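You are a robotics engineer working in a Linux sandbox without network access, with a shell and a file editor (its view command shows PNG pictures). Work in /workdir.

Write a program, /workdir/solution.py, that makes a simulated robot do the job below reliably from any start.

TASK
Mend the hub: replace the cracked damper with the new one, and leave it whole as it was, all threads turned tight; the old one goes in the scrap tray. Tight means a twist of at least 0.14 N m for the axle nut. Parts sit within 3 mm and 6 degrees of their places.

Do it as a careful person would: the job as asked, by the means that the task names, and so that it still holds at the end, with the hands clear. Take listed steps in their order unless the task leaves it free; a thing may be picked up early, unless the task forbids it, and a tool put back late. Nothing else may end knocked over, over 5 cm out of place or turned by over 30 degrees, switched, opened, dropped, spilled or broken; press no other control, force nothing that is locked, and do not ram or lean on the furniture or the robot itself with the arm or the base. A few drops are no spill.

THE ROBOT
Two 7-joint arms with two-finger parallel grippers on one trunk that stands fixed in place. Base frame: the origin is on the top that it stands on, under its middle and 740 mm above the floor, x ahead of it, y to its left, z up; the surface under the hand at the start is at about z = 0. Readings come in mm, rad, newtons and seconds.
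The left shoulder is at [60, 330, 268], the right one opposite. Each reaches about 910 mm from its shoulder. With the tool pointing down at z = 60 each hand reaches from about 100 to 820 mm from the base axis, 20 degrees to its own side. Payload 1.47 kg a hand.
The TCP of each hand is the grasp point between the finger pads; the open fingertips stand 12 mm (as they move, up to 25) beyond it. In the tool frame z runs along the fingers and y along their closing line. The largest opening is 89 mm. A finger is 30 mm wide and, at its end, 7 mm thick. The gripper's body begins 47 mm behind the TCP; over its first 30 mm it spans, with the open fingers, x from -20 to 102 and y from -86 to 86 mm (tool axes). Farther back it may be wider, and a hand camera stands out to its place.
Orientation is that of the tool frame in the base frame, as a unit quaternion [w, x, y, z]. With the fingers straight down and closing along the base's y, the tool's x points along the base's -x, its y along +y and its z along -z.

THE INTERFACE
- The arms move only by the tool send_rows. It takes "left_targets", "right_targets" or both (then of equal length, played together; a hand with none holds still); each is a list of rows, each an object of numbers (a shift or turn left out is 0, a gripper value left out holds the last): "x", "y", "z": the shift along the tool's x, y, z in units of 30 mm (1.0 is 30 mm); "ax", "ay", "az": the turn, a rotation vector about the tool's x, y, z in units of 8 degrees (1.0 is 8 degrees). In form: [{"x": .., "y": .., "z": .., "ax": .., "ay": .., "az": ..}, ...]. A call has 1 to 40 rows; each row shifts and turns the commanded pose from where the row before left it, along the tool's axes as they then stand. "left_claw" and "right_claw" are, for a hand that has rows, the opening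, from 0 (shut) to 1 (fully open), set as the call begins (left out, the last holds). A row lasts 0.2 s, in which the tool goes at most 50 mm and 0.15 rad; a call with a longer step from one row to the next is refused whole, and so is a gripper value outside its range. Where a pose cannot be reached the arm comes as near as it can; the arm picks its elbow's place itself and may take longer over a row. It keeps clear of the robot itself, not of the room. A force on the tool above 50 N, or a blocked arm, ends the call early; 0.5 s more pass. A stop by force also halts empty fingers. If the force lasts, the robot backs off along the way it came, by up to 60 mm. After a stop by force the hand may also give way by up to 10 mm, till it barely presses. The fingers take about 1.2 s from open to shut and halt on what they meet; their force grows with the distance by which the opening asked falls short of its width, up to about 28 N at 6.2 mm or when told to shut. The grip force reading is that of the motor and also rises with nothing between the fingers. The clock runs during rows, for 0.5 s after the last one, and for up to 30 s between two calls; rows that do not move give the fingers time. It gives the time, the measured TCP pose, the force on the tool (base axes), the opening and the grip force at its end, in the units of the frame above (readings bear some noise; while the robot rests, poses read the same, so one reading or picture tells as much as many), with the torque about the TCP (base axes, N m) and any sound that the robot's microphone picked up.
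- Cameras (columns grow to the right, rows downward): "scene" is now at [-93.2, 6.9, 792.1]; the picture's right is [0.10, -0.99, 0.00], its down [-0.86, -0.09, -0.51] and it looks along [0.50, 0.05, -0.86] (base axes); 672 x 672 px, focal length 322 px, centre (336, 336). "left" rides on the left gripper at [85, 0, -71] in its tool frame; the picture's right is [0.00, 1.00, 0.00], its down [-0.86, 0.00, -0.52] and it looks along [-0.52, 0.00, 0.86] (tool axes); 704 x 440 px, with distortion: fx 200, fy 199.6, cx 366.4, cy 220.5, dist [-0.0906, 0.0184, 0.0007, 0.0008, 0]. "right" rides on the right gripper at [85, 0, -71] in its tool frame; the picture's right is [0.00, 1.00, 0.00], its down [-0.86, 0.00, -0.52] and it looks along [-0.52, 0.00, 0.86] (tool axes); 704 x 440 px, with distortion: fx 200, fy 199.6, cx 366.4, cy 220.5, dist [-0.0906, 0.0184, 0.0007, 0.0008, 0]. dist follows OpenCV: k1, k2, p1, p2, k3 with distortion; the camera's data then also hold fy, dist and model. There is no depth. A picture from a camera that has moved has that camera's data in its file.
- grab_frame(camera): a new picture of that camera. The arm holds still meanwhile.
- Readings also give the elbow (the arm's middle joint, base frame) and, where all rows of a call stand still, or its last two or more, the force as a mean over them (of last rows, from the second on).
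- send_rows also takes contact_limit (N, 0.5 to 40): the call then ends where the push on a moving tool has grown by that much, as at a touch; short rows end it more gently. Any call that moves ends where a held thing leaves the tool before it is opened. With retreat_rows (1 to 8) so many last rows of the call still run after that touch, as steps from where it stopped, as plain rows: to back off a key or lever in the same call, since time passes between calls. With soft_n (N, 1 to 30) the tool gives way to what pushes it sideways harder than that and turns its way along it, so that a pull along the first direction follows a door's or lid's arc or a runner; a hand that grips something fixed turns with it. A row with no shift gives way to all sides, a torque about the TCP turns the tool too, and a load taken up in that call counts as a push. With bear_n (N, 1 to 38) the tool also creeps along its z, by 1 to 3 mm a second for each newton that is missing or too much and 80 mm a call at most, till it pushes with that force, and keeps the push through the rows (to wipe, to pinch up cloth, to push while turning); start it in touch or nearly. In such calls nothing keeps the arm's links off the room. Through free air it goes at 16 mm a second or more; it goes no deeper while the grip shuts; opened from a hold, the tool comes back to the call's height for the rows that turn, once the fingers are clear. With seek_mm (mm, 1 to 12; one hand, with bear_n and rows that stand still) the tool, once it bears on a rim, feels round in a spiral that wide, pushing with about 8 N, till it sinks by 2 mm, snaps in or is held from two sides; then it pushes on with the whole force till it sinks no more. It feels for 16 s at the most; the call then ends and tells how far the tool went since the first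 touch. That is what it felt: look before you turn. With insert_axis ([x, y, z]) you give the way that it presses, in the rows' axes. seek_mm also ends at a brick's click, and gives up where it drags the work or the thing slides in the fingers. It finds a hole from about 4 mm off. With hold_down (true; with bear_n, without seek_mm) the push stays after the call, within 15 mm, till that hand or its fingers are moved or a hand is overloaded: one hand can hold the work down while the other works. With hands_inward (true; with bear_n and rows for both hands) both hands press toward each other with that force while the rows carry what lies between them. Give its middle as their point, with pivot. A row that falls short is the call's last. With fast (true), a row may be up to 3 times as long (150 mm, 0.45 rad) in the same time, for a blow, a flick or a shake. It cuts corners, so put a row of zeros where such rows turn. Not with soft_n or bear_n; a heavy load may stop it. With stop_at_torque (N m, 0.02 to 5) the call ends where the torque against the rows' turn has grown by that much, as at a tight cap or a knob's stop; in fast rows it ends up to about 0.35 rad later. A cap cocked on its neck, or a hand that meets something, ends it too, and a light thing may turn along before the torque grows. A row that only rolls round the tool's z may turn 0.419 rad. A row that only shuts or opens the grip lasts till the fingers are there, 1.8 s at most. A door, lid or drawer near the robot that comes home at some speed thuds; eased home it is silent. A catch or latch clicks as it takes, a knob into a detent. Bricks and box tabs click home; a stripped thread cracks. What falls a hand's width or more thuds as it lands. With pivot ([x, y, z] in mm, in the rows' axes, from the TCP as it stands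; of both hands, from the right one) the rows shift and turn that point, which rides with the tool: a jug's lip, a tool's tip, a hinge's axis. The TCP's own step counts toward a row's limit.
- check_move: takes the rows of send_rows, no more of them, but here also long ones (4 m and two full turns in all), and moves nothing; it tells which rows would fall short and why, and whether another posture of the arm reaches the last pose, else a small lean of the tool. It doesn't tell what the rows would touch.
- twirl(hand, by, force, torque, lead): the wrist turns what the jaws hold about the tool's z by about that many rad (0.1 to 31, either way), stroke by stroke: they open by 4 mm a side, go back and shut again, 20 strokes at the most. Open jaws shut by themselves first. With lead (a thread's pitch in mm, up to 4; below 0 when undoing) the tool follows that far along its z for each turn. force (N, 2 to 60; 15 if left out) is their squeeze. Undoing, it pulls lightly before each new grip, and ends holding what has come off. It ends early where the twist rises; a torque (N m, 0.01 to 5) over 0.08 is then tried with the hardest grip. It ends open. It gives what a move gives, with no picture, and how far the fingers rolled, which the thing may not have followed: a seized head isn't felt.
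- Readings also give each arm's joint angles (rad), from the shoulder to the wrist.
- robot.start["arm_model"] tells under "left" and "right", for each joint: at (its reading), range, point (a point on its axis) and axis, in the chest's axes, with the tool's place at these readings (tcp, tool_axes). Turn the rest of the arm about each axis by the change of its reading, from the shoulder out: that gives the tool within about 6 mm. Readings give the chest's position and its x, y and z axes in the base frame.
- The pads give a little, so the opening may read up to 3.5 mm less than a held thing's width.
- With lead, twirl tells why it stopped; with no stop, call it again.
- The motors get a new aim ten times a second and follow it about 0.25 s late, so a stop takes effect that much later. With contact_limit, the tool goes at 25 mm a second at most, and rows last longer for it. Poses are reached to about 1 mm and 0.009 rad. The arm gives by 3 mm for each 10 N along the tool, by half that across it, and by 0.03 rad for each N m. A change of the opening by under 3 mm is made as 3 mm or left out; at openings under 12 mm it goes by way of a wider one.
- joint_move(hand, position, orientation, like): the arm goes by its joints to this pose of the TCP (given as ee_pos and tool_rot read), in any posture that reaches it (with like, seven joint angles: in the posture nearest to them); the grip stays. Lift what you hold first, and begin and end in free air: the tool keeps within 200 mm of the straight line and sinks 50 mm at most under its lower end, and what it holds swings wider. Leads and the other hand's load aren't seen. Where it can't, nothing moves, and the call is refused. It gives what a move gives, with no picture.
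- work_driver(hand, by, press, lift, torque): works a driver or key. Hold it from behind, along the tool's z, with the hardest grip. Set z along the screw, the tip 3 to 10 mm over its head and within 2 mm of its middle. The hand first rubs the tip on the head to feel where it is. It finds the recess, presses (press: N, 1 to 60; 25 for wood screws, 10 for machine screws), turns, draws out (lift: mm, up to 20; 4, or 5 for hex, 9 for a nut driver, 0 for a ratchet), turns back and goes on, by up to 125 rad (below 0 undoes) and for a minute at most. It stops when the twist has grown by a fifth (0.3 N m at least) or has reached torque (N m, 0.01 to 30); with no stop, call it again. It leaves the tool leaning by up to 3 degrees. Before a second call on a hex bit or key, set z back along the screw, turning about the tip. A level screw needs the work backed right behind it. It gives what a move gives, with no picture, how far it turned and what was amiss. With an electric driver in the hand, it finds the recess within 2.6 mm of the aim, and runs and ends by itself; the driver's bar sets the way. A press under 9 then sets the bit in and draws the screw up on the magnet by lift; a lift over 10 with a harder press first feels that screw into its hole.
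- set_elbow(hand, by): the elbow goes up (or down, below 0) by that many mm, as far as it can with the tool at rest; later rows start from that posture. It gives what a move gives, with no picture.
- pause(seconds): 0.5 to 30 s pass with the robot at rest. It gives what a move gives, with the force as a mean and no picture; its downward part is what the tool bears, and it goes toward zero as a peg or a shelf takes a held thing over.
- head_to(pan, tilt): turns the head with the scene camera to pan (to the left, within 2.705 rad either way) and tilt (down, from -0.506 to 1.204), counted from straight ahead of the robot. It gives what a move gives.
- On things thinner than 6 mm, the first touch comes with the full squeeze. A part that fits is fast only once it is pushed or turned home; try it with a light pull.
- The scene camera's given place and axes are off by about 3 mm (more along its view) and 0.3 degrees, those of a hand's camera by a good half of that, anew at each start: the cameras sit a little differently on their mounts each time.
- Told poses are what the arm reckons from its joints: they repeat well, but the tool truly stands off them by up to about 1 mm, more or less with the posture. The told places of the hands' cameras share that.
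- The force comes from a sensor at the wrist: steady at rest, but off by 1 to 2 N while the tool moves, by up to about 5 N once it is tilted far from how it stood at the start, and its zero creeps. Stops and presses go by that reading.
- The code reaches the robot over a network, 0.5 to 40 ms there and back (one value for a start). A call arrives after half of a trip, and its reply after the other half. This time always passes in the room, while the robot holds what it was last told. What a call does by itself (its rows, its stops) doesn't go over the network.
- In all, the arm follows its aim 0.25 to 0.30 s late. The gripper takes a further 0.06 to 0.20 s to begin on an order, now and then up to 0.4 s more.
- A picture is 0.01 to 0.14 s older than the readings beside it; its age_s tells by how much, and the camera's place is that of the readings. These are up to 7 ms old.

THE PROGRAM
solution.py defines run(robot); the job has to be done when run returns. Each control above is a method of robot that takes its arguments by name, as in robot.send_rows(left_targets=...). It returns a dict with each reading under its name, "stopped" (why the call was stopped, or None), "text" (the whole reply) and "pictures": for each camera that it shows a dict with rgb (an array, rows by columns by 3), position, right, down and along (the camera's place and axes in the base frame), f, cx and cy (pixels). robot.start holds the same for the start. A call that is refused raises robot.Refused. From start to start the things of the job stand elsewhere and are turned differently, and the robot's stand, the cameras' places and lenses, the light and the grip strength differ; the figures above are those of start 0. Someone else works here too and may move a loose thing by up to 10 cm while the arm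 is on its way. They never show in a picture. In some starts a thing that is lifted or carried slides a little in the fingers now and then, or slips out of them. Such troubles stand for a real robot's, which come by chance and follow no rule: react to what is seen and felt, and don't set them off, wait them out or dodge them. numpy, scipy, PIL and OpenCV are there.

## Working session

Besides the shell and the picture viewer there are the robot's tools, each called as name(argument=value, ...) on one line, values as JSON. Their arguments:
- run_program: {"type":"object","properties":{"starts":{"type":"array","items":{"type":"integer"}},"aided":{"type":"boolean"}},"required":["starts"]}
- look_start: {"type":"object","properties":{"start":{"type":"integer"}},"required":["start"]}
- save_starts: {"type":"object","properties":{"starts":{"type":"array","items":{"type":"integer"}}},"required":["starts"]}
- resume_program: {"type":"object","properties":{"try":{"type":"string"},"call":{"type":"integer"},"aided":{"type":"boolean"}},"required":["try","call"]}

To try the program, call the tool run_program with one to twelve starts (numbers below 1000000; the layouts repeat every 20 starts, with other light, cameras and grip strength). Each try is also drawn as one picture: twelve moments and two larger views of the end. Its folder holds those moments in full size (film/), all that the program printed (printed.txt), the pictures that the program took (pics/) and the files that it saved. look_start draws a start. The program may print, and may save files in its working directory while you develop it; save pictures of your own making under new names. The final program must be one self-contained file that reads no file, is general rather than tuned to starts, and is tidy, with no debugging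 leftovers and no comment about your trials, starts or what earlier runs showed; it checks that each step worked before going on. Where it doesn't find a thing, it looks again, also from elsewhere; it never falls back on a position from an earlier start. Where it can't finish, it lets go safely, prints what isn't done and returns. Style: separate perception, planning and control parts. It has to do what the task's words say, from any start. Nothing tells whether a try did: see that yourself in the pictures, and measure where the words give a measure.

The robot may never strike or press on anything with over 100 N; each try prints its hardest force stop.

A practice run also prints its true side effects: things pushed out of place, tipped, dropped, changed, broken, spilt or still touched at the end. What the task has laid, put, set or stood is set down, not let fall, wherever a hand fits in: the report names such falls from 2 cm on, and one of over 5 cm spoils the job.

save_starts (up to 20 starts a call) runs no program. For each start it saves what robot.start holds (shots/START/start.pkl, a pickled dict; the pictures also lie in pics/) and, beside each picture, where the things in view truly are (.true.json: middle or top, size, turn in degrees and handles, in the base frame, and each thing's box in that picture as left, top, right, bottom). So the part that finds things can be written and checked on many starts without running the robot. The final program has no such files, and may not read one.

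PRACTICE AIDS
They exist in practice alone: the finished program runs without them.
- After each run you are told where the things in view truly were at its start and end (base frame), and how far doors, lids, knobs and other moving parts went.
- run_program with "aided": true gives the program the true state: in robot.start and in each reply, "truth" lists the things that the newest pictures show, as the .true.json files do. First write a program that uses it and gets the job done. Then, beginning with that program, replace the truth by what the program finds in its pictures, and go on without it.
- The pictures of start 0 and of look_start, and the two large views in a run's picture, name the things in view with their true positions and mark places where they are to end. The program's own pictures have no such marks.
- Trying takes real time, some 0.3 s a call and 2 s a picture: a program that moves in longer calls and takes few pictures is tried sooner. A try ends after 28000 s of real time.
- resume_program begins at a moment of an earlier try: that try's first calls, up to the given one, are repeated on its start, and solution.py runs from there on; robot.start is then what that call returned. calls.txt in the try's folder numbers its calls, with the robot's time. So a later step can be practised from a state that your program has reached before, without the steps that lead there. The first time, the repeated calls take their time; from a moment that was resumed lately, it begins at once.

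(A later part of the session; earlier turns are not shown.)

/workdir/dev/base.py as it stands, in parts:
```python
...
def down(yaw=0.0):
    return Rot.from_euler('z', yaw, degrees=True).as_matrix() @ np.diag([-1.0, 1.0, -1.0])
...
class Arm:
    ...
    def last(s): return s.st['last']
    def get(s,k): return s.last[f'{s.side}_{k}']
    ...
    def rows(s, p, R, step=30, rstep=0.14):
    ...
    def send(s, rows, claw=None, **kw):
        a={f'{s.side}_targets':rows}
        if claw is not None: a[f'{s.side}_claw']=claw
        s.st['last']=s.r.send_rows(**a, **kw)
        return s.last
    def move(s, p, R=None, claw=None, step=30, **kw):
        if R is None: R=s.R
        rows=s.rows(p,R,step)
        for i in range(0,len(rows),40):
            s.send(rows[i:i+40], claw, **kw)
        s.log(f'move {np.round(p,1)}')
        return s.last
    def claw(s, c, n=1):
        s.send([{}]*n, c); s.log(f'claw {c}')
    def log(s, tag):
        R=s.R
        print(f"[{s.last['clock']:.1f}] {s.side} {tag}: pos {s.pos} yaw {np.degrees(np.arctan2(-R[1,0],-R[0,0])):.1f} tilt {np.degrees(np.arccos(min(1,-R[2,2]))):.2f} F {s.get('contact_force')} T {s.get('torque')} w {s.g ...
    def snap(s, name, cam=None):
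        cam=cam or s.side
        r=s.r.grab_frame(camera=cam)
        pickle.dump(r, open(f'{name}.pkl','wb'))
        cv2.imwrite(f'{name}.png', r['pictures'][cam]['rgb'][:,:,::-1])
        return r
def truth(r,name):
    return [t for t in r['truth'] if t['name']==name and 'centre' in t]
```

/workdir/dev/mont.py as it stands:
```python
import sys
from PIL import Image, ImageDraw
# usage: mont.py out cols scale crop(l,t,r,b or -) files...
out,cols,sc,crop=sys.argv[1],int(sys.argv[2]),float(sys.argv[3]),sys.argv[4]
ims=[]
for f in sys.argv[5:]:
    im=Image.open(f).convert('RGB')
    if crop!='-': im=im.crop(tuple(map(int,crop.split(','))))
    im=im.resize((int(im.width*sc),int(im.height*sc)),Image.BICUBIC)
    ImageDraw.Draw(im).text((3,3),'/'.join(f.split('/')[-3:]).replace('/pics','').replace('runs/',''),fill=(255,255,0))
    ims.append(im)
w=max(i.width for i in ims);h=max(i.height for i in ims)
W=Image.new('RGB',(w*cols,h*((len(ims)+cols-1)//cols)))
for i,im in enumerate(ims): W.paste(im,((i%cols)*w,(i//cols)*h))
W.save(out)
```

View /workdir/pics/m.png

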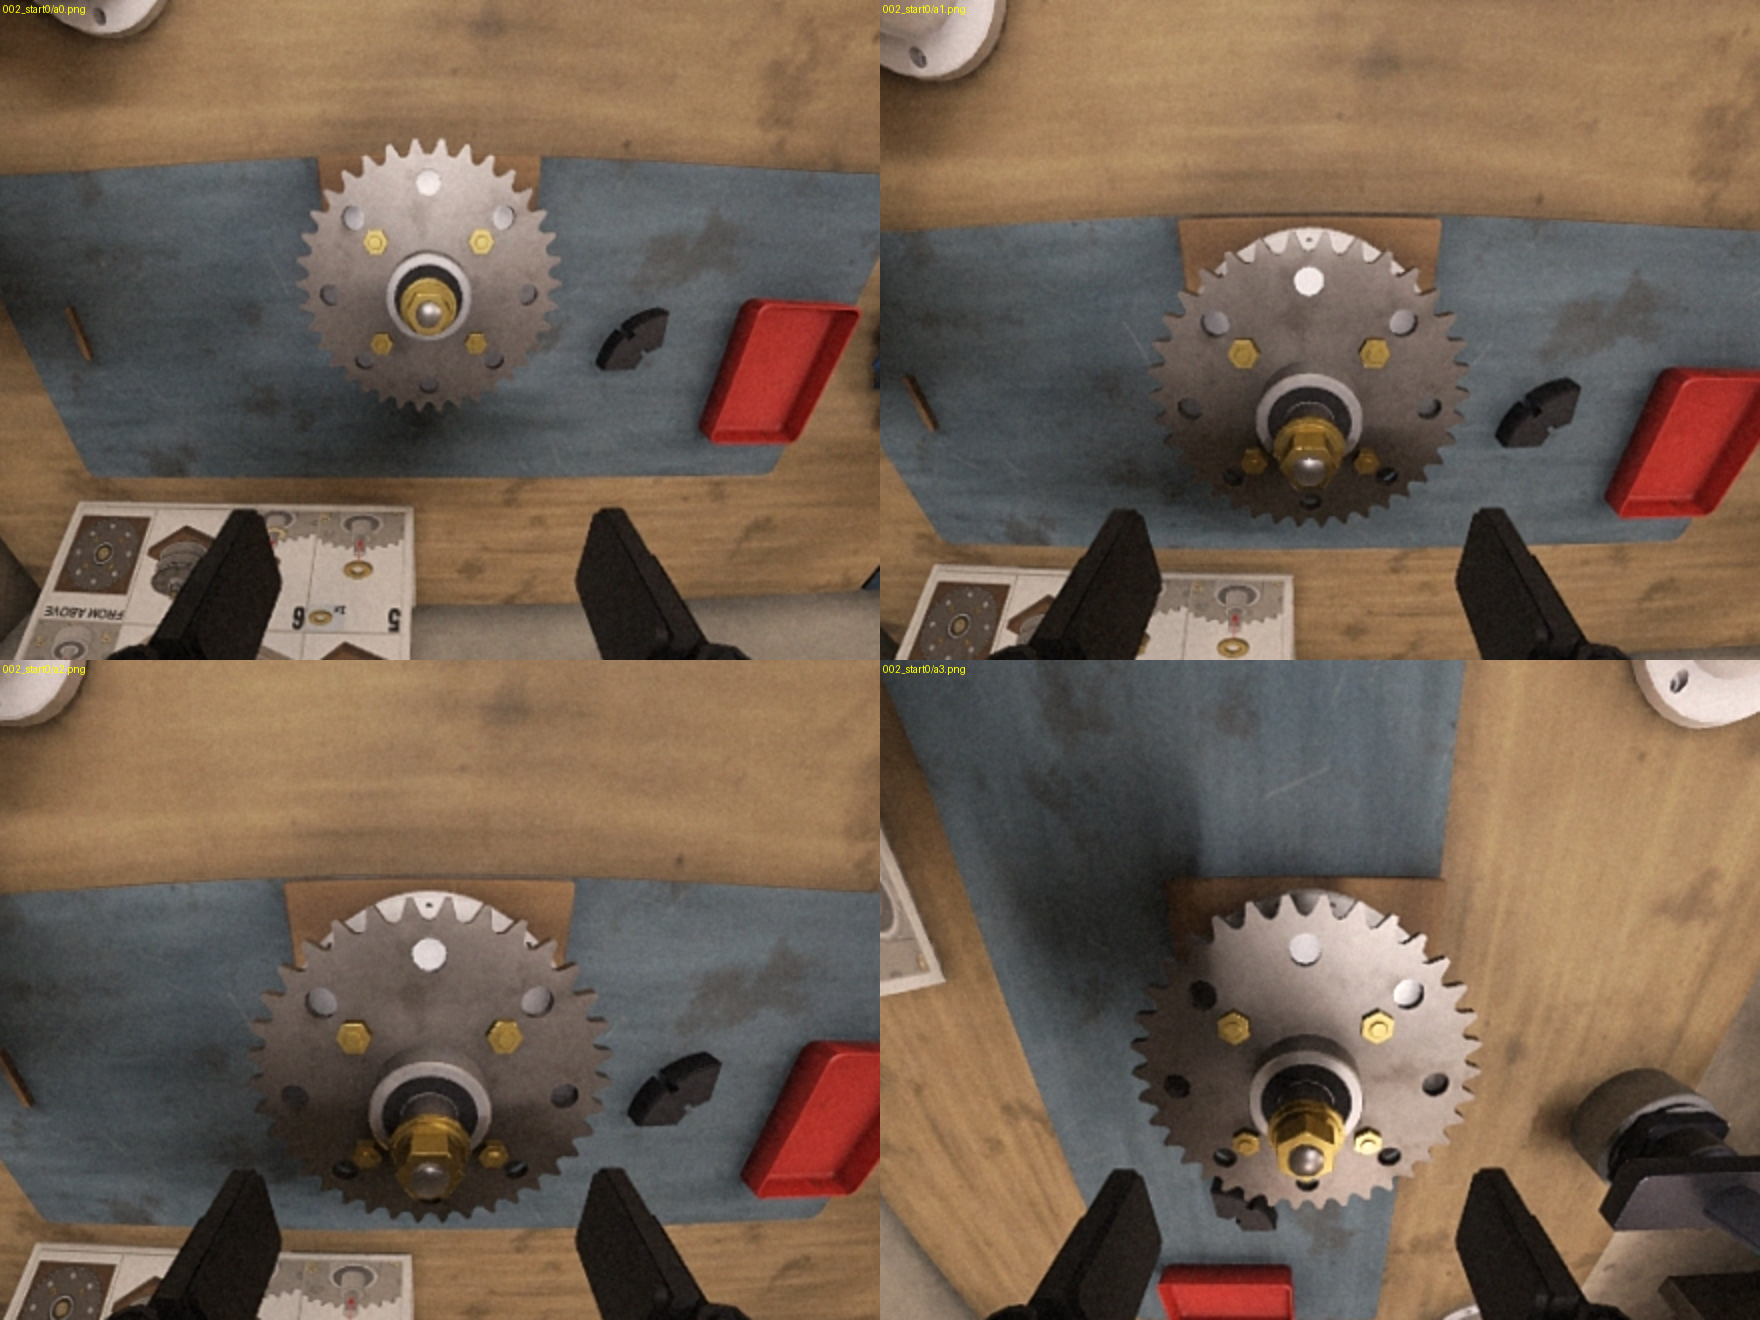

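View /workdir/pics/m2.png

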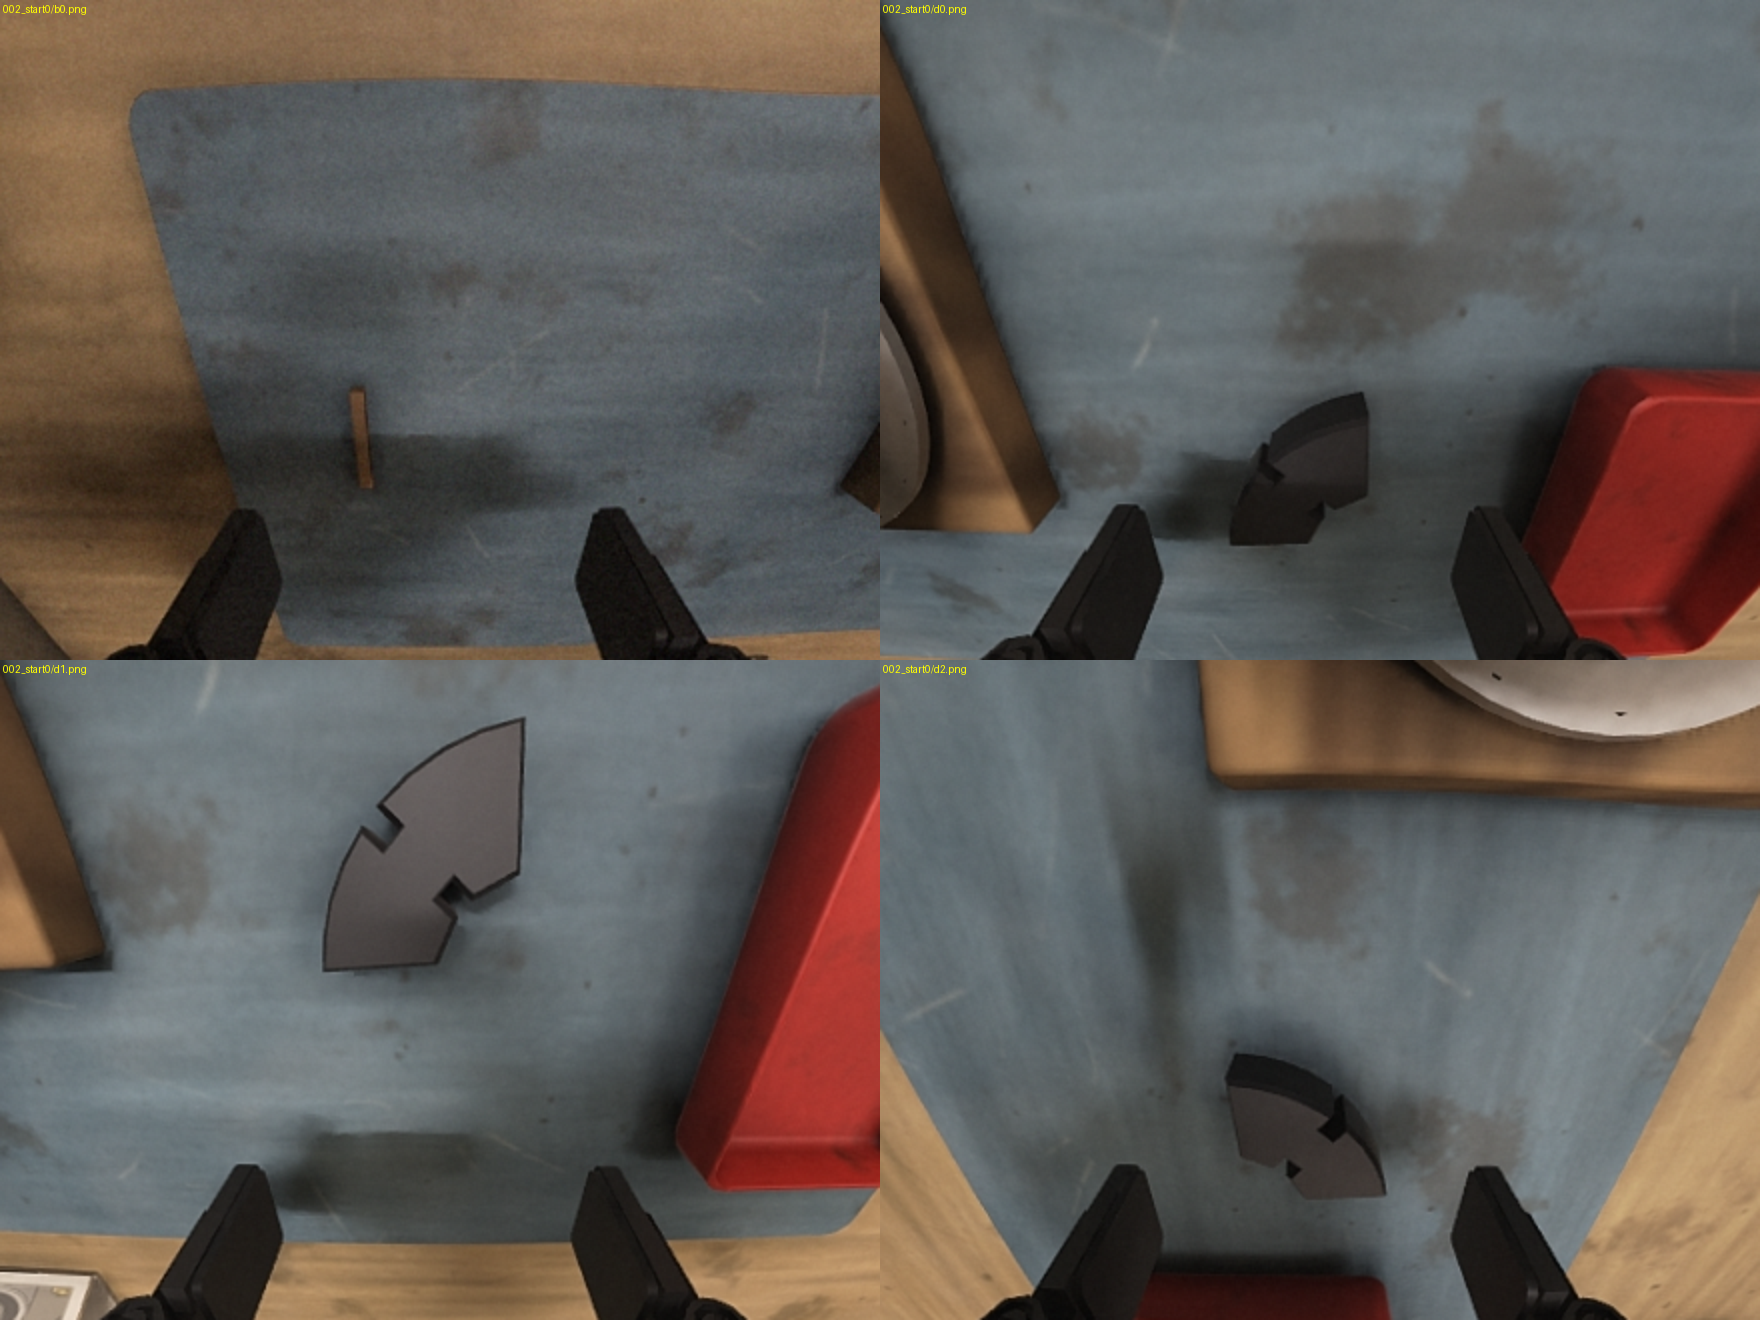

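```bash
cd /workdir; python3 - <<'E'
s=open('dev/base.py').read()
a=s.index("    def log(s, tag):"); b=s.index("    def snap")
s=s[:a]+'''    def log(s, tag):
        R=s.R
        print(f"[{s.last['clock']:.1f}] {s.side[0]} {tag}: {s.pos} yaw {np.degrees(np.arctan2(-R[1,0],-R[0,0])):.1f} t {np.degrees(R[0,2]):.2f},{np.degrees(R[1,2]):.2f} F {s.get('contact_force')} Tz {s.get('torque')[2]} w {s.get('gripper_width')} g {s.get('grasp_force')} j7 {s.get('joint angles')[6]} {(s.last['stopped'] or '')[:70]}", extra(s.last))
    def fine(s,p,R=None,n=3,tol=0.35):
        for i in range(n):
            if R is None: R=s.R
            if np.linalg.norm(s.pos-p)<tol and Rot.from_matrix(s.R.T@R).magnitude()<0.005: break
            s.move(p,R)
'''+s[b:]+'''
def extra(r):
    return [l for l in r['text'].split('\\n') if not l.startswith(('left_','right_','chest','head','clock','stopped in row','left joints','right joints'))] or ''
def tr(r,*names):
    for t in r['truth']:
        if 'centre' in t and (t['name'] in names): print('     T',t['name'],t['centre'],t['yaw'],t['tilt'],t['size'])
'''
open('dev/base.py','w').write(s)
E
cat > dev/e2.py <<'E'
def run(robot):
    st={'last':robot.start}
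    L=Arm(robot,'left',st); A=Arm(robot,'right',st)
    hub=np.array(truth(robot.start,'axle nut')[0]['centre'])
    hx,hy=hub[:2]
    r=L.move([330,330,400],down(0))
    Y=down(-30)
    A.move([hx,hy,230],Y,claw=0.4)
    for i in range(3): A.send([{}]); A.log('zero')
    for i in range(5): A.send([{'z':0.3/30}]); A.log('z-0.3')
    for i in range(2):
        A.send([{'z':10/30}]); A.log('z-10')
        A.send([{'z':-10/30}]); A.log('z+10')
    A.move([hx,hy,194.5],Y); A.fine([hx,hy,194.5],Y)
    A.snap('n0')
    for k in range(4):
        st['last']=robot.twirl(hand='right',by=-12.0,force=30,torque=1.0,lead=-1.5); A.log('twirl')
        tr(A.snap(f'n1_{k}'),'axle nut','axle washer','axle collar')
        if A.get('grasp_force')>3: break
E
cat dev/base.py dev/e2.py > solution.py
```

```text
(no output)
```

run_program(starts=[0], aided=true)

```text
start 0: the program ran to its end; ended at 220 s after 27 calls; force stops 0; side effects: hub nut is still touched; picture: runs/003_start0/film.png
truly, at the start (base frame, mm): damper middle [343.0, 78.0, 24.0], turned -132.0 degrees; sprocket carrier middle [284.0, -105.0, 119.0], turned -90.0 degrees; axle collar middle [284.0, -105.0, 156.0], turned -90.0 degrees; axle washer middle [284.0, -105.0, 166.0], turned -90.0 degrees; axle nut middle [284.0, -105.0, 174.0], turned -90.0 degrees; scrap tray top [372.0, 225.0, 16.0], turned -90.0 degrees; scrap tray middle [372.0, 225.0, 26.0], turned -90.0 degrees; wheel hub middle [284.0, -105.0, 98.0], turned -90.0 degrees; hub board middle [352.0, -105.0, 10.0], turned -90.0 degrees; blue work t-shirt middle [318.0, 443.0, 43.0], its own corners (two of the hem, then the upper outer ends) [[434.0, 409.0, 2.0], [364.0, 551.0, 2.0], [314.0, 521.0, 9.0], [343.0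, 401.0, 1.0]], the middle of its top edge [251.0, 547.0, 5.0], 12% lying open
truly, at the end (base frame, mm): damper middle [343.0, 78.0, 24.0], turned -132.0 degrees; sprocket carrier middle [284.0, -105.0, 119.0], turned -90.0 degrees; axle collar middle [284.0, -105.0, 156.0], turned -90.0 degrees; axle washer middle [284.0, -105.0, 166.0], turned -90.0 degrees; axle nut middle [285.0, -105.0, 186.0], turned 24.0 degrees; scrap tray top [372.0, 225.0, 16.0], turned -90.0 degrees; wheel hub middle [284.0, -105.0, 98.0], turned -90.0 degrees; hub board middle [352.0, -105.0, 10.0], turned -90.0 degrees; blue work t-shirt middle [318.0, 443.0, 43.0], its own corners (two of the hem, then the upper outer ends) [[434.0, 409.0, 2.0], [364.0, 551.0, 2.0], [314.0, 521.0, 9.0], [343.0, 401.0, 1.0]], the middle of its top edge [251.0, 547.0, 5.0], 12% lying open; scrap tray middle [372.0, 225.0, 26.0], turned -90.0 degrees; hub leaflet middle [642.0, -336.0, 133.0], turned -91.0 degrees
   218.4] yaw -30.1 t 0.11,-0.03 F [-0.1, -0.1, 0.2] Tz 0.01 w 35.9 g 0.2 j7 -1.689  
[12.7] r z+10: [ 283.8 -105.6  228.9] yaw -30.1 t 0.14,0.08 F [0.1, 0.1, 0.0] Tz -0.01 w 35.9 g 0.1 j7 -1.689  
[13.4] r z-10: [ 283.7 -105.1  218.1] yaw -30.1 t 0.11,-0.03 F [0.0, 0.0, 0.1] Tz 0.0 w 35.9 g 0.0 j7 -1.691  
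[14.2] r z+10: [ 284.  -105.1  229. ] yaw -30.1 t 0.22,-0.06 F [0.1, 0.1, 0.1] Tz 0.0 w 35.9 g 0.0 j7 -1.691  
[15.2] r move [ 284.  -105.   194.5]: [ 283.6 -104.8  193.6] yaw -30.1 t 0.11,-0.03 F [0.0, -0.1, 0.3] Tz 0.01 w 35.9 g 0.0 j7 -1.679  
[16.0] r move [ 284.  -105.   194.5]: [ 283.9 -104.9  194.6] yaw -30.1 t -0.39,-0.13 F [-0.1, -0.1, 0.1] Tz 0.0 w 35.9 g 0.0 j7 -1.686  
[16.8] r move [ 284.  -105.   194.5]: [ 283.9 -104.8  194.8] yaw -29.9 t 0.15,0.55 F [-0.2, 0.1, 0.0] Tz 0.0 w 35.9 g 0.1 j7 -1.688  
[17.6] r move [ 284.  -105.   194.5]: [ 283.8 -105.1  194.5] yaw -29.9 t 0.14,0.08 F [-0.1, 0.1, 0.2] Tz 0.0 w 35.9 g 0.1 j7 -1.684  
[81.9] r twirl: [ 284.1 -104.6  196.8] yaw -61.8 t -0.16,-0.71 F [0.2, -0.2, -0.1] Tz 0.0 w 29.3 g 0.1 j7 -0.991  ['fingers rolled: -12.008', 'strokes: 6']
     T axle collar [284.0, -105.0, 156.0] -90.0 0 [22.0, 22.0, 18.0]
     T axle washer [284.0, -105.0, 166.0] -90.0 0 [28.0, 28.0, 2.0]
     T axle nut [284.0, -105.0, 176.0] -122.0 0 [22.0, 19.0, 13.0]
[147.5] r twirl: [ 284.5 -104.5  199.5] yaw -94.5 t -0.37,-1.12 F [0.3, -0.5, 0.1] Tz 0.01 w 29.3 g 0.1 j7 -0.476  ['fingers rolled: -12.008', 'strokes: 6']
     T axle collar [284.0, -105.0, 156.0] -90.0 0 [22.0, 22.0, 18.0]
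     T axle washer [284.0, -105.0, 166.0] -90.0 0 [28.0, 28.0, 2.0]
     T axle nut [284.0, -105.0, 178.0] -155.0 0 [22.0, 19.0, 13.0]
[202.0] r twirl: [ 284.4 -104.1  201.7] yaw 53.5 t -0.05,-1.18 F [0.1, -0.9, 0.3] Tz 0.02 w 29.3 g 0.1 j7 -2.704  ['fingers rolled: -12.008', 'strokes: 5']
     T axle collar [284.0, -105.0, 156.0] -90.0 0 [22.0, 22.0, 18.0]
     T axle washer [284.0, -105.0, 166.0] -90.0 0 [28.0, 28.0, 2.0]
     T axle nut [284.0, -105.0, 181.0] 173.0 0 [22.0, 19.0, 13.0]
[219.9] r twirl: [ 284.8 -105.2  206.7] yaw 83.8 t -0.15,-1.21 F [0.0, -0.7, -0.2] Tz 0.0 w 19.2 g 27.9 j7 -3.005 it has come off its thread and is still held ['fingers rolled: -3.665', 'strokes: 2', 'stopped: it has come off its thread and is still held']
     T axle collar [284.0, -105.0, 156.0] -90.0 0 [22.0, 22.0, 18.0]
     T axle washer [284.0, -105.0, 166.0] -90.0 0 [28.0, 28.0, 2.0]
     T axle nut [285.0, -105.0, 186.0] 24.0 2 [22.0, 19.0, 13.0]
```

```bash
cd /workdir; R=runs/003_start0; head -12 $R/printed.txt; tail -5 $R/calls.txt; python3 dev/mont.py pics/m.png 3 3 266,170,466,330 $R/n0.png $R/n1_0.png $R/n1_1.png $R/n1_2.png $R/n1_3.png
```

```text
[2.8] l move [330 330 400]: [330.2 328.7 400.3] yaw 0.0 t 0.11,-0.11 F [0.0, -0.2, -0.5] Tz 0.0 w 88.7 g 0.0 j7 -2.646  
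[4.8] r move [ 284. -105.  230.]: [ 283.6 -105.3  229.7] yaw -30.3 t 0.22,-0.06 F [-0.3, -0.1, -0.1] Tz 0.01 w 35.9 g 0.0 j7 -1.686  
[5.6] r zero: [ 283.6 -105.3  230.1] yaw -30.1 t 0.14,0.08 F [-0.2, -0.1, 0.1] Tz 0.01 w 35.9 g 0.0 j7 -1.689  
[6.4] r zero: [ 283.7 -105.3  230.1] yaw -30.1 t 0.14,0.08 F [-0.2, -0.1, 0.1] Tz 0.0 w 35.9 g 0.0 j7 -1.689  
[7.2] r zero: [ 283.7 -105.3  230.1] yaw -30.1 t 0.14,0.08 F [-0.3, 0.1, 0.1] Tz 0.01 w 35.9 g 0.0 j7 -1.689  
[8.0] r z-0.3: [ 283.6 -105.3  230.1] yaw -30.1 t 0.14,0.08 F [-0.2, 0.0, 0.2] Tz 0.01 w 35.9 g 0.0 j7 -1.689  
[8.8] r z-0.3: [ 283.7 -105.4  228.9] yaw -30.1 t 0.14,0.08 F [-0.2, 0.0, 0.2] Tz 0.01 w 35.9 g 0.1 j7 -1.689  
[9.5] r z-0.3: [ 283.8 -105.4  229. ] yaw -30.1 t 0.14,0.08 F [-0.1, -0.1, 0.0] Tz 0.0 w 35.9 g 0.0 j7 -1.689  
[10.3] r z-0.3: [ 283.8 -105.4  229. ] yaw -30.1 t 0.14,0.08 F [-0.1, -0.1, 0.0] Tz 0.01 w 35.9 g 0.1 j7 -1.689  
[11.1] r z-0.3: [ 283.8 -105.2  227.9] yaw -30.1 t 0.11,-0.03 F [0.1, 0.0, 0.1] Tz 0.0 w 35.9 g 0.1 j7 -1.689  
[11.9] r z-10: [ 284.1 -105.   218.4] yaw -30.1 t 0.11,-0.03 F [-0.1, -0.1, 0.2] Tz 0.01 w 35.9 g 0.2 j7 -1.689  
[12.7] r z+10: [ 283.8 -105.6  228.9] yaw -30.1 t 0.14,0.08 F [0.1, 0.1, 0.0] Tz -0.01 w 35.9 g 0.1 j7 -1.689  
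23 147.5 s grab_frame
24 202.0 s twirl
25 202.0 s grab_frame
26 219.9 s twirl
27 219.9 s grab_frame
```

View /workdir/pics/m.png

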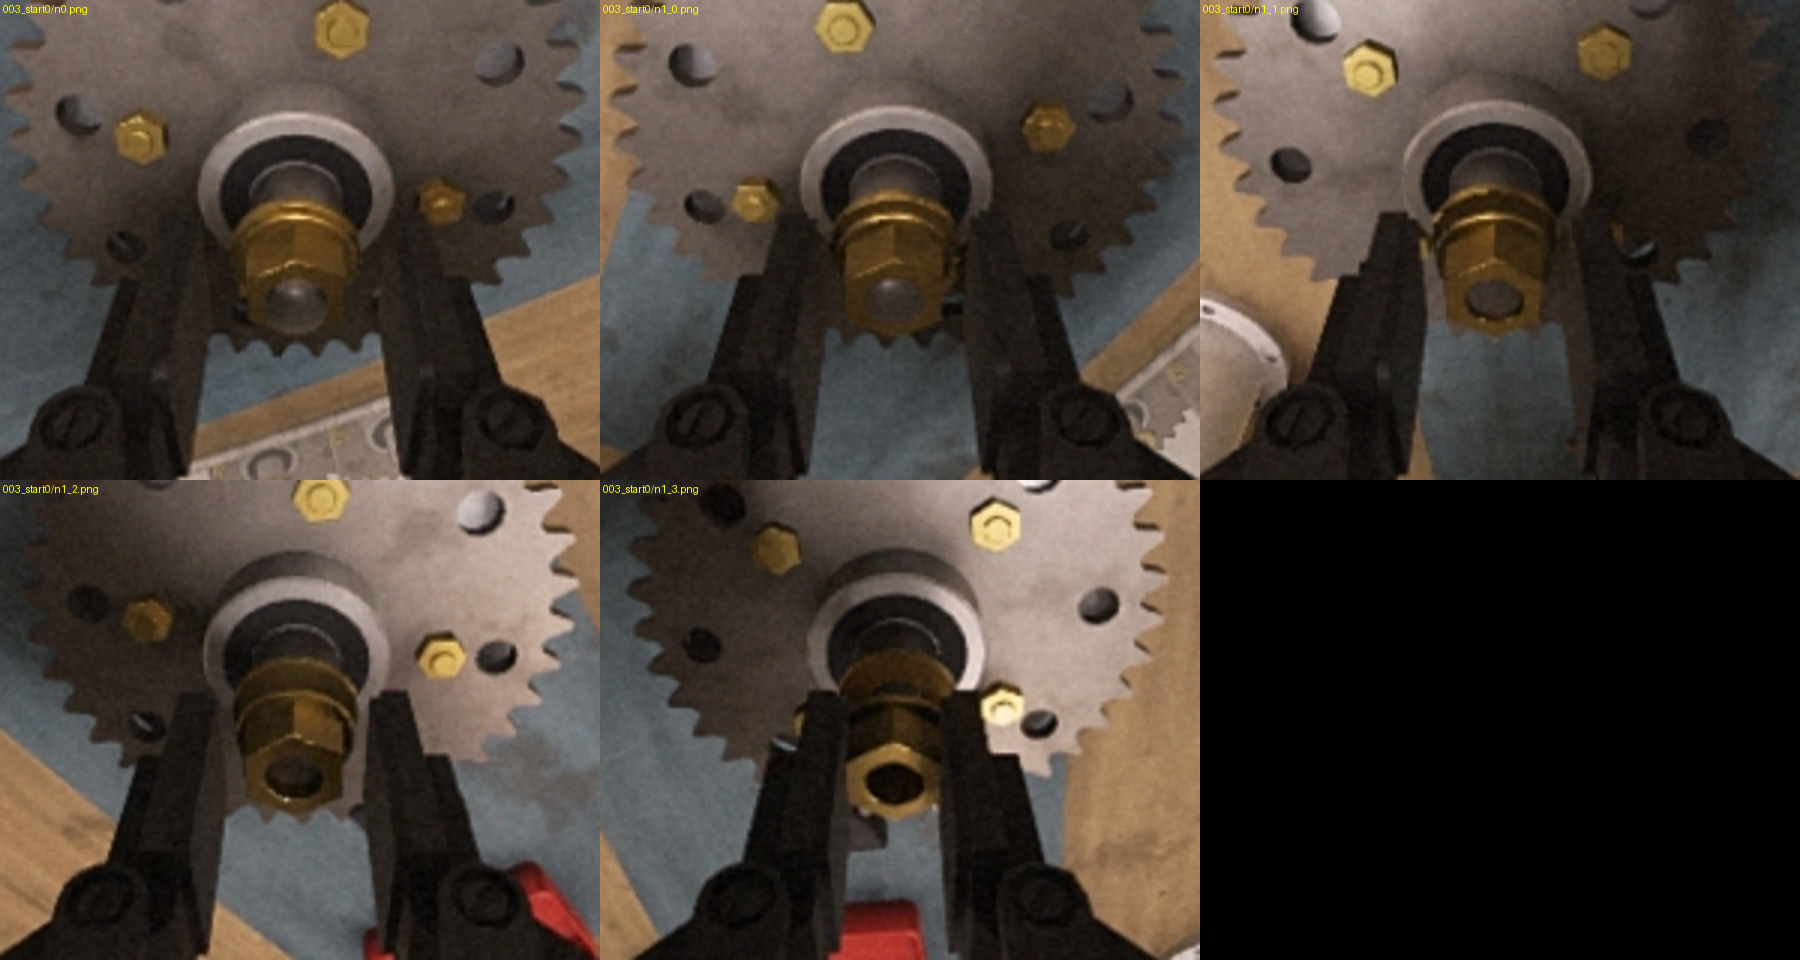

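```bash
cd /workdir; cat > dev/e3.py <<'E'
def ext(w): return float(np.interp(w,[0,18,27,40,53,71,88.7],[24.6,25.3,25.0,24.0,22.5,18.4,12.3]))
def run(robot):
    st={'last':robot.start}
    A=Arm(robot,'right',st); L=Arm(robot,'left',st)
    st['last']=robot.pause(seconds=0.5); A.log('start')
    hx,hy=284,-105
    N=('axle nut','axle washer','axle collar','sprocket carrier')
    def setdown(x,y,z,c,Y):
        A.move([x,y,240],Y)
        A.move([x,y,z+15],Y)
        A.move([x,y,z-5],Y,step=2,contact_limit=3)
        A.claw(c)
        A.move([x,y,z+35],Y)
    A.move(A.pos+[0,0,25],step=5); tr(A.snap('h_nut'),*N)
    Y=down(0)
    A.move([hx,hy,240],Y)
    setdown(hx+150,hy-30,12+1.5+25.3,0.42,Y); tr(A.snap('p_nut'),*N)
    A.move([hx+150,hy-30,240],Y)
    A.move([hx,hy,240],Y,claw=0.5); A.snap('v_washer')
    A.move([hx,hy,164+25],Y); A.fine([hx,hy,189],Y,n=1)
    A.claw(0.0); tr(A.snap('g_washer'),*N)
    A.move([hx,hy,225],Y,step=4); tr(A.snap('h_washer'),*N)
    setdown(hx+150,hy-100,12+25,0.5,Y); tr(A.snap('p_washer'),*N)
    A.move([hx+150,hy-100,240],Y)
    A.move([hx,hy,240],Y,claw=0.45); A.snap('v_collar')
    A.move([hx,hy,151+25],Y); A.fine([hx,hy,176],Y,n=1)
    A.claw(0.0); tr(A.snap('g_collar'),*N)
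    A.move([hx,hy,225],Y,step=4); tr(A.snap('h_collar'),*N)
    setdown(hx+150,hy-170,12+4+25,0.45,Y); tr(A.snap('p_collar'),*N)
    A.move([hx+150,hy-170,240],Y)
    A.move([hx,hy,240],Y,claw=0.75); A.snap('v_carrier')
    A.move([hx,hy,200],Y,claw=0.75); A.snap('v_carrier2')
    A.move([hx,hy,133+23.5],Y); A.fine([hx,hy,156.5],Y,n=1)
    A.claw(0.0); tr(A.snap('g_carrier'),*N)
    for z in (160,165,175,190,220,270):
        A.move([hx,hy,z],Y,step=4)
    tr(A.snap('h_carrier'),*N)
    A.move([hx,hy-200,270],Y)
    # look at the underside and the hub with the left hand
    L.move([hx+85,hy+60,260],down(0)); tr(L.snap('hub0'),'damper','cracked damper')
    L.move([hx+85,hy,215],down(0)); L.snap('hub1')
    L.move([hx,hy,215],down(0)); L.snap('hub2')
    L.move([hx,hy,215],down(90)); L.snap('hub3')
    L.move([hx,hy+150,260],down(90))
    Rr=Rot.from_euler('x',-75,degrees=True).as_matrix()@down(-90)
    print(robot.check_move(left_targets=L.rows([hx,hy+100,230],Rr))['text'])
E
cat dev/base.py dev/e3.py > solution.py
```

```text
(no output)
```

resume_program(try="003_start0", call=27, aided=true)

```text
start 0: the program ran to its end; ended at 303 s after 66 calls; force stops 1, the hardest at 50 N; side effects: hub carrier is still touched; picture: runs/004_start0/film.png
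truly, at the start (base frame, mm): damper middle [343.0, 78.0, 24.0], turned -132.0 degrees; sprocket carrier middle [284.0, -105.0, 119.0], turned -90.0 degrees; axle collar middle [284.0, -105.0, 156.0], turned -90.0 degrees; axle washer middle [284.0, -105.0, 166.0], turned -90.0 degrees; axle nut middle [284.0, -105.0, 174.0], turned -90.0 degrees; scrap tray top [372.0, 225.0, 16.0], turned -90.0 degrees; scrap tray middle [372.0, 225.0, 26.0], turned -90.0 degrees; wheel hub middle [284.0, -105.0, 98.0], turned -90.0 degrees; hub board middle [352.0, -105.0, 10.0], turned -90.0 degrees; blue work t-shirt middle [318.0, 443.0, 43.0], its own corners (two of the hem, then the upper outer ends) [[434.0, 409.0, 2.0], [364.0, 551.0, 2.0], [314.0, 521.0, 9.0], [343.0, 401.0, 1.0]], the middle of its top edge [251.0, 547.0, 5.0], 12% lying open
truly, at the end (base frame, mm): damper middle [343.0, 78.0, 24.0], turned -132.0 degrees; damper middle [312.0, -134.0, 100.0], turned -45.0 degrees; damper middle [312.0, -77.0, 100.0], turned 45.0 degrees; damper middle [256.0, -77.0, 100.0], turned 135.0 degrees; sprocket carrier middle [285.0, -305.0, 232.0], turned -90.0 degrees; axle collar middle [434.0, -275.0, 21.0], turned -91.0 degrees; axle washer middle [434.0, -205.0, 13.0], turned -90.0 degrees; axle nut middle [433.0, -136.0, 19.0], turned -60.0 degrees; cracked damper middle [256.0, -133.0, 100.0], turned -135.0 degrees; scrap tray top [372.0, 225.0, 16.0], turned -90.0 degrees; wheel hub middle [284.0, -105.0, 98.0], turned -90.0 degrees; hub board middle [352.0, -105.0, 10.0], turned -90.0 degrees; scrap tray middle [372.0, 225.0, 26.0], turned -90.0 degrees; hub leaflet middle [642.0, -336.0, 133.0], turned -91.0 degrees
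at 50 N']
[280.5] r move [ 284 -105  165]: [ 284.2 -105.1  167.7] yaw 0.1 t -0.00,0.11 F [0.3, -1.0, -7.0] Tz 0.0 w 47.1 g 27.8 j7 -1.742  ['stops so far: 1, the hardest at 50 N']
[281.5] r move [ 284 -105  175]: [ 284.5 -104.2  174.9] yaw 0.1 t 0.00,-0.46 F [0.0, -1.2, -6.7] Tz 0.01 w 47.1 g 27.6 j7 -1.744  ['stops so far: 1, the hardest at 50 N']
[282.8] r move [ 284 -105  190]: [ 283.6 -105.2  190.4] yaw 0.1 t -0.11,-0.00 F [0.1, -0.6, -6.9] Tz 0.01 w 47.1 g 27.6 j7 -1.754  ['stops so far: 1, the hardest at 50 N']
[285.0] r move [ 284 -105  220]: [ 283.5 -105.4  219.5] yaw 0.1 t -0.11,-0.00 F [0.1, -0.9, -6.9] Tz 0.0 w 47.1 g 27.1 j7 -1.758  ['stops so far: 1, the hardest at 50 N']
[288.2] r move [ 284 -105  270]: [ 282.9 -105.2  270.4] yaw -0.3 t 0.34,-0.00 F [0.1, -0.9, -6.8] Tz 0.01 w 47.1 g 27.5 j7 -1.759  ['stops so far: 1, the hardest at 50 N']
     T sprocket carrier [284.0, -105.0, 233.0] -90.0 1 [152.0, 152.0, 55.0]
     T axle collar [434.0, -275.0, 21.0] -91.0 0 [22.0, 22.0, 18.0]
     T axle washer [434.0, -205.0, 13.0] -90.0 0 [28.0, 28.0, 2.0]
     T axle nut [433.0, -136.0, 19.0] -60.0 0 [22.0, 19.0, 13.0]
[290.5] r move [ 284 -305  270]: [ 285.  -305.2  269. ] yaw 0.2 t -0.00,0.23 F [0.2, -0.8, -6.8] Tz 0.02 w 47.1 g 28.1 j7 -2.075  ['stops so far: 1, the hardest at 50 N']
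[294.6] l move [369 -45 260]: [369.4 -43.  260.7] yaw -0.0 t 0.00,-0.23 F [0.0, -0.4, -0.2] Tz 0.02 w 88.7 g 0.1 j7 -2.271  ['stops so far: 1, the hardest at 50 N']
     T damper [343.0, 78.0, 24.0] -132.0 0 [35.0, 73.0, 24.0]
     T damper [312.0, -134.0, 100.0] -45.0 0 [35.0, 73.0, 24.0]
     T damper [312.0, -77.0, 100.0] 45.0 0 [35.0, 73.0, 24.0]
     T damper [256.0, -77.0, 100.0] 135.0 0 [35.0, 73.0, 24.0]
     T cracked damper [256.0, -133.0, 100.0] -135.0 0 [35.0, 73.0, 24.0]
[296.0] l move [ 369 -105  215]: [ 368.7 -105.4  213.9] yaw 0.1 t -0.11,0.11 F [-0.2, -0.2, -0.1] Tz 0.01 w 88.7 g 0.1 j7 -2.231  ['stops so far: 1, the hardest at 50 N']
[298.1] l move [ 284 -105  215]: [ 284.2 -105.   215.3] yaw 0.1 t -0.11,0.11 F [-0.2, -0.2, -0.1] Tz 0.02 w 88.7 g 0.0 j7 -2.058  ['stops so far: 1, the hardest at 50 N']
[301.1] l move [ 284 -105  215]: [ 284.  -105.5  214.8] yaw 90.0 t 0.24,0.08 F [-0.3, -0.4, 0.0] Tz 0.02 w 88.7 g 0.1 j7 -0.483  ['stops so far: 1, the hardest at 50 N']
[303.0] l move [284  45 260]: [284.8  45.9 259.3] yaw 90.0 t 0.16,0.00 F [-0.3, -0.2, -0.3] Tz 0.03 w 88.7 g 0.1 j7 -0.59  ['stops so far: 1, the hardest at 50 N']
every row is in reach
```

```bash
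cd /workdir; R=runs/004_start0; grep -v '     T' $R/printed.txt | grep -v 'move.* 240' | sed -e 's/yaw.* F/F/' -e 's/j7 [-0-9.]*//' -e 's/: the force on the tool.*/ CONTACT/'| cut -c1-170 | head -38; python3 dev/mont.py pics/m.png 4 2.4 266,150,466,330 $R/{h_nut,p_nut,v_washer,g_washer,h_washer,p_washer,g_collar,h_collar,p_collar,v_carrier2,g_carrier,h_carrier}.png; python3 dev/mont.py pics/m2.png 2 2.5 196,20,536,300 $R/hub{0,1,2,3}.png
```

```text
[221.0] r start: [ 285.  -105.6  206.8] F [0.2, -0.6, -0.1] Tz 0.0 w 19.2 g 28.5   
[222.6] r move [ 285.  -105.6  231.8]: [ 284.5 -104.7  232.4] F [0.2, -1.0, -0.1] Tz 0.0 w 19.2 g 28.0   
[229.5] r move [ 434.  -135.    53.8]: [ 433.1 -135.9   63.1] F [-0.7, -0.8, 1.5] Tz 0.03 w 19.2 g 27.9  stopped in row 7 (right hand) CONTACT
[230.7] r move [ 434.  -135.    33.8]: [ 433.4 -135.8   62.4] F [0.7, -1.1, 2.1] Tz 0.02 w 19.2 g 28.4  stopped in row 3 (right hand) CONTACT
[231.8] r claw 0.42: [ 433.4 -135.7   62.9] F [0.7, -0.6, 2.0] Tz -0.02 w 37.2 g 0.1   ['stops so far: 1, the hardest at 50 N']
[232.6] r move [ 434.  -135.    73.8]: [ 434.2 -135.2   72.4] F [0.3, -1.1, 0.1] Tz 0.0 w 37.2 g 0.1   ['stops so far: 1, the hardest at 50 N']
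[237.3] r move [ 284 -105  189]: [ 283.  -105.2  189.1] F [-0.1, -1.0, 0.2] Tz 0.0 w 44.5 g 0.0   ['stops so far: 1, the hardest at 50 N']
[238.1] r move [ 284 -105  189]: [ 284.5 -104.7  189. ] F [0.2, -0.9, 0.0] Tz 0.01 w 44.5 g 0.1   ['stops so far: 1, the hardest at 50 N']
[239.5] r claw 0.0: [ 284.5 -104.9  188.9] F [0.4, -0.9, 0.1] Tz 0.0 w 27.9 g 28.0   ['stops so far: 1, the hardest at 50 N']
[242.1] r move [ 284 -105  225]: [ 284.3 -105.   225. ] F [0.2, -0.8, -0.2] Tz 0.0 w 27.9 g 28.4   ['stops so far: 1, the hardest at 50 N']
[246.2] r move [ 434 -205   52]: [ 433.2 -203.9   51.4] F [0.2, -0.9, -0.1] Tz 0.01 w 27.9 g 27.8   ['stops so far: 1, the hardest at 50 N']
[248.7] r move [ 434 -205   32]: [ 434.3 -205.1   36.9] F [0.3, -0.9, 0.3] Tz 0.0 w 27.9 g 28.1  stopped in row 10 (right hand) CONTACT
[249.8] r claw 0.5: [ 434.3 -205.1   36.9] F [0.3, -1.0, 0.2] Tz 0.0 w 44.8 g 0.0   ['stops so far: 1, the hardest at 50 N']
[250.8] r move [ 434 -205   72]: [ 433.6 -205.5   72.1] F [0.2, -0.8, 0.0] Tz 0.01 w 44.8 g 0.1   ['stops so far: 1, the hardest at 50 N']
[255.9] r move [ 284 -105  176]: [ 282.8 -105.5  175.9] F [0.4, -0.9, 0.5] Tz 0.01 w 39.5 g 0.0   ['stops so far: 1, the hardest at 50 N']
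[256.7] r move [ 284 -105  176]: [ 285.  -103.9  175.8] F [0.1, -0.9, 0.2] Tz 0.01 w 39.5 g 0.0   ['stops so far: 1, the hardest at 50 N']
[258.1] r claw 0.0: [ 285.  -104.1  175.8] F [0.1, -2.0, 0.3] Tz 0.0 w 22.0 g 28.1   ['stops so far: 1, the hardest at 50 N']
[261.3] r move [ 284 -105  225]: [ 283.1 -105.7  225.9] F [0.2, -0.9, -0.5] Tz 0.0 w 22.0 g 27.8   ['stops so far: 1, the hardest at 50 N']
[265.7] r move [ 434 -275   56]: [ 433.3 -274.1   56.2] F [0.0, -0.9, -0.3] Tz 0.01 w 22.0 g 28.0   ['stops so far: 1, the hardest at 50 N']
[268.4] r move [ 434 -275   36]: [ 434.7 -275.3   40.9] F [0.1, -0.9, 0.5] Tz 0.01 w 22.0 g 28.3  stopped in row 11 (right hand) CONTACT
[269.6] r claw 0.45: [ 434.7 -275.3   40.9] F [0.0, -0.8, 0.1] Tz 0.02 w 40.1 g 0.0   ['stops so far: 1, the hardest at 50 N']
[270.6] r move [ 434 -275   76]: [ 433.8 -275.    76.3] F [0.3, -0.8, -0.1] Tz 0.01 w 40.1 g 0.0   ['stops so far: 1, the hardest at 50 N']
[275.6] r move [ 284 -105  200]: [ 284.4 -104.8  200. ] F [0.0, -0.5, 0.2] Tz 0.0 w 66.9 g 0.1   ['stops so far: 1, the hardest at 50 N']
[276.7] r move [ 284.  -105.   156.5]: [ 284.  -105.   156.5] F [0.2, -1.1, 0.3] Tz 0.01 w 66.9 g 0.1   ['stops so far: 1, the hardest at 50 N']
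[278.6] r claw 0.0: [ 284.  -105.   156.7] F [0.2, -0.9, 0.2] Tz 0.0 w 47.1 g 27.8   ['stops so far: 1, the hardest at 50 N']
[279.5] r move [ 284 -105  160]: [ 283.7 -105.1  157.1] F [0.0, -0.7, -6.6] Tz 0.01 w 47.1 g 27.6   ['stops so far: 1, the hardest at 50 N']
[280.5] r move [ 284 -105  165]: [ 284.2 -105.1  167.7] F [0.3, -1.0, -7.0] Tz 0.0 w 47.1 g 27.8   ['stops so far: 1, the hardest at 50 N']
[281.5] r move [ 284 -105  175]: [ 284.5 -104.2  174.9] F [0.0, -1.2, -6.7] Tz 0.01 w 47.1 g 27.6   ['stops so far: 1, the hardest at 50 N']
[282.8] r move [ 284 -105  190]: [ 283.6 -105.2  190.4] F [0.1, -0.6, -6.9] Tz 0.01 w 47.1 g 27.6   ['stops so far: 1, the hardest at 50 N']
[285.0] r move [ 284 -105  220]: [ 283.5 -105.4  219.5] F [0.1, -0.9, -6.9] Tz 0.0 w 47.1 g 27.1   ['stops so far: 1, the hardest at 50 N']
[288.2] r move [ 284 -105  270]: [ 282.9 -105.2  270.4] F [0.1, -0.9, -6.8] Tz 0.01 w 47.1 g 27.5   ['stops so far: 1, the hardest at 50 N']
[290.5] r move [ 284 -305  270]: [ 285.  -305.2  269. ] F [0.2, -0.8, -6.8] Tz 0.02 w 47.1 g 28.1   ['stops so far: 1, the hardest at 50 N']
[294.6] l move [369 -45 260]: [369.4 -43.  260.7] F [0.0, -0.4, -0.2] Tz 0.02 w 88.7 g 0.1   ['stops so far: 1, the hardest at 50 N']
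[296.0] l move [ 369 -105  215]: [ 368.7 -105.4  213.9] F [-0.2, -0.2, -0.1] Tz 0.01 w 88.7 g 0.1   ['stops so far: 1, the hardest at 50 N']
[298.1] l move [ 284 -105  215]: [ 284.2 -105.   215.3] F [-0.2, -0.2, -0.1] Tz 0.02 w 88.7 g 0.0   ['stops so far: 1, the hardest at 50 N']
[301.1] l move [ 284 -105  215]: [ 284.  -105.5  214.8] F [-0.3, -0.4, 0.0] Tz 0.02 w 88.7 g 0.1   ['stops so far: 1, the hardest at 50 N']
[303.0] l move [284  45 260]: [284.8  45.9 259.3] F [-0.3, -0.2, -0.3] Tz 0.03 w 88.7 g 0.1   ['stops so far: 1, the hardest at 50 N']
every row is in reach
```

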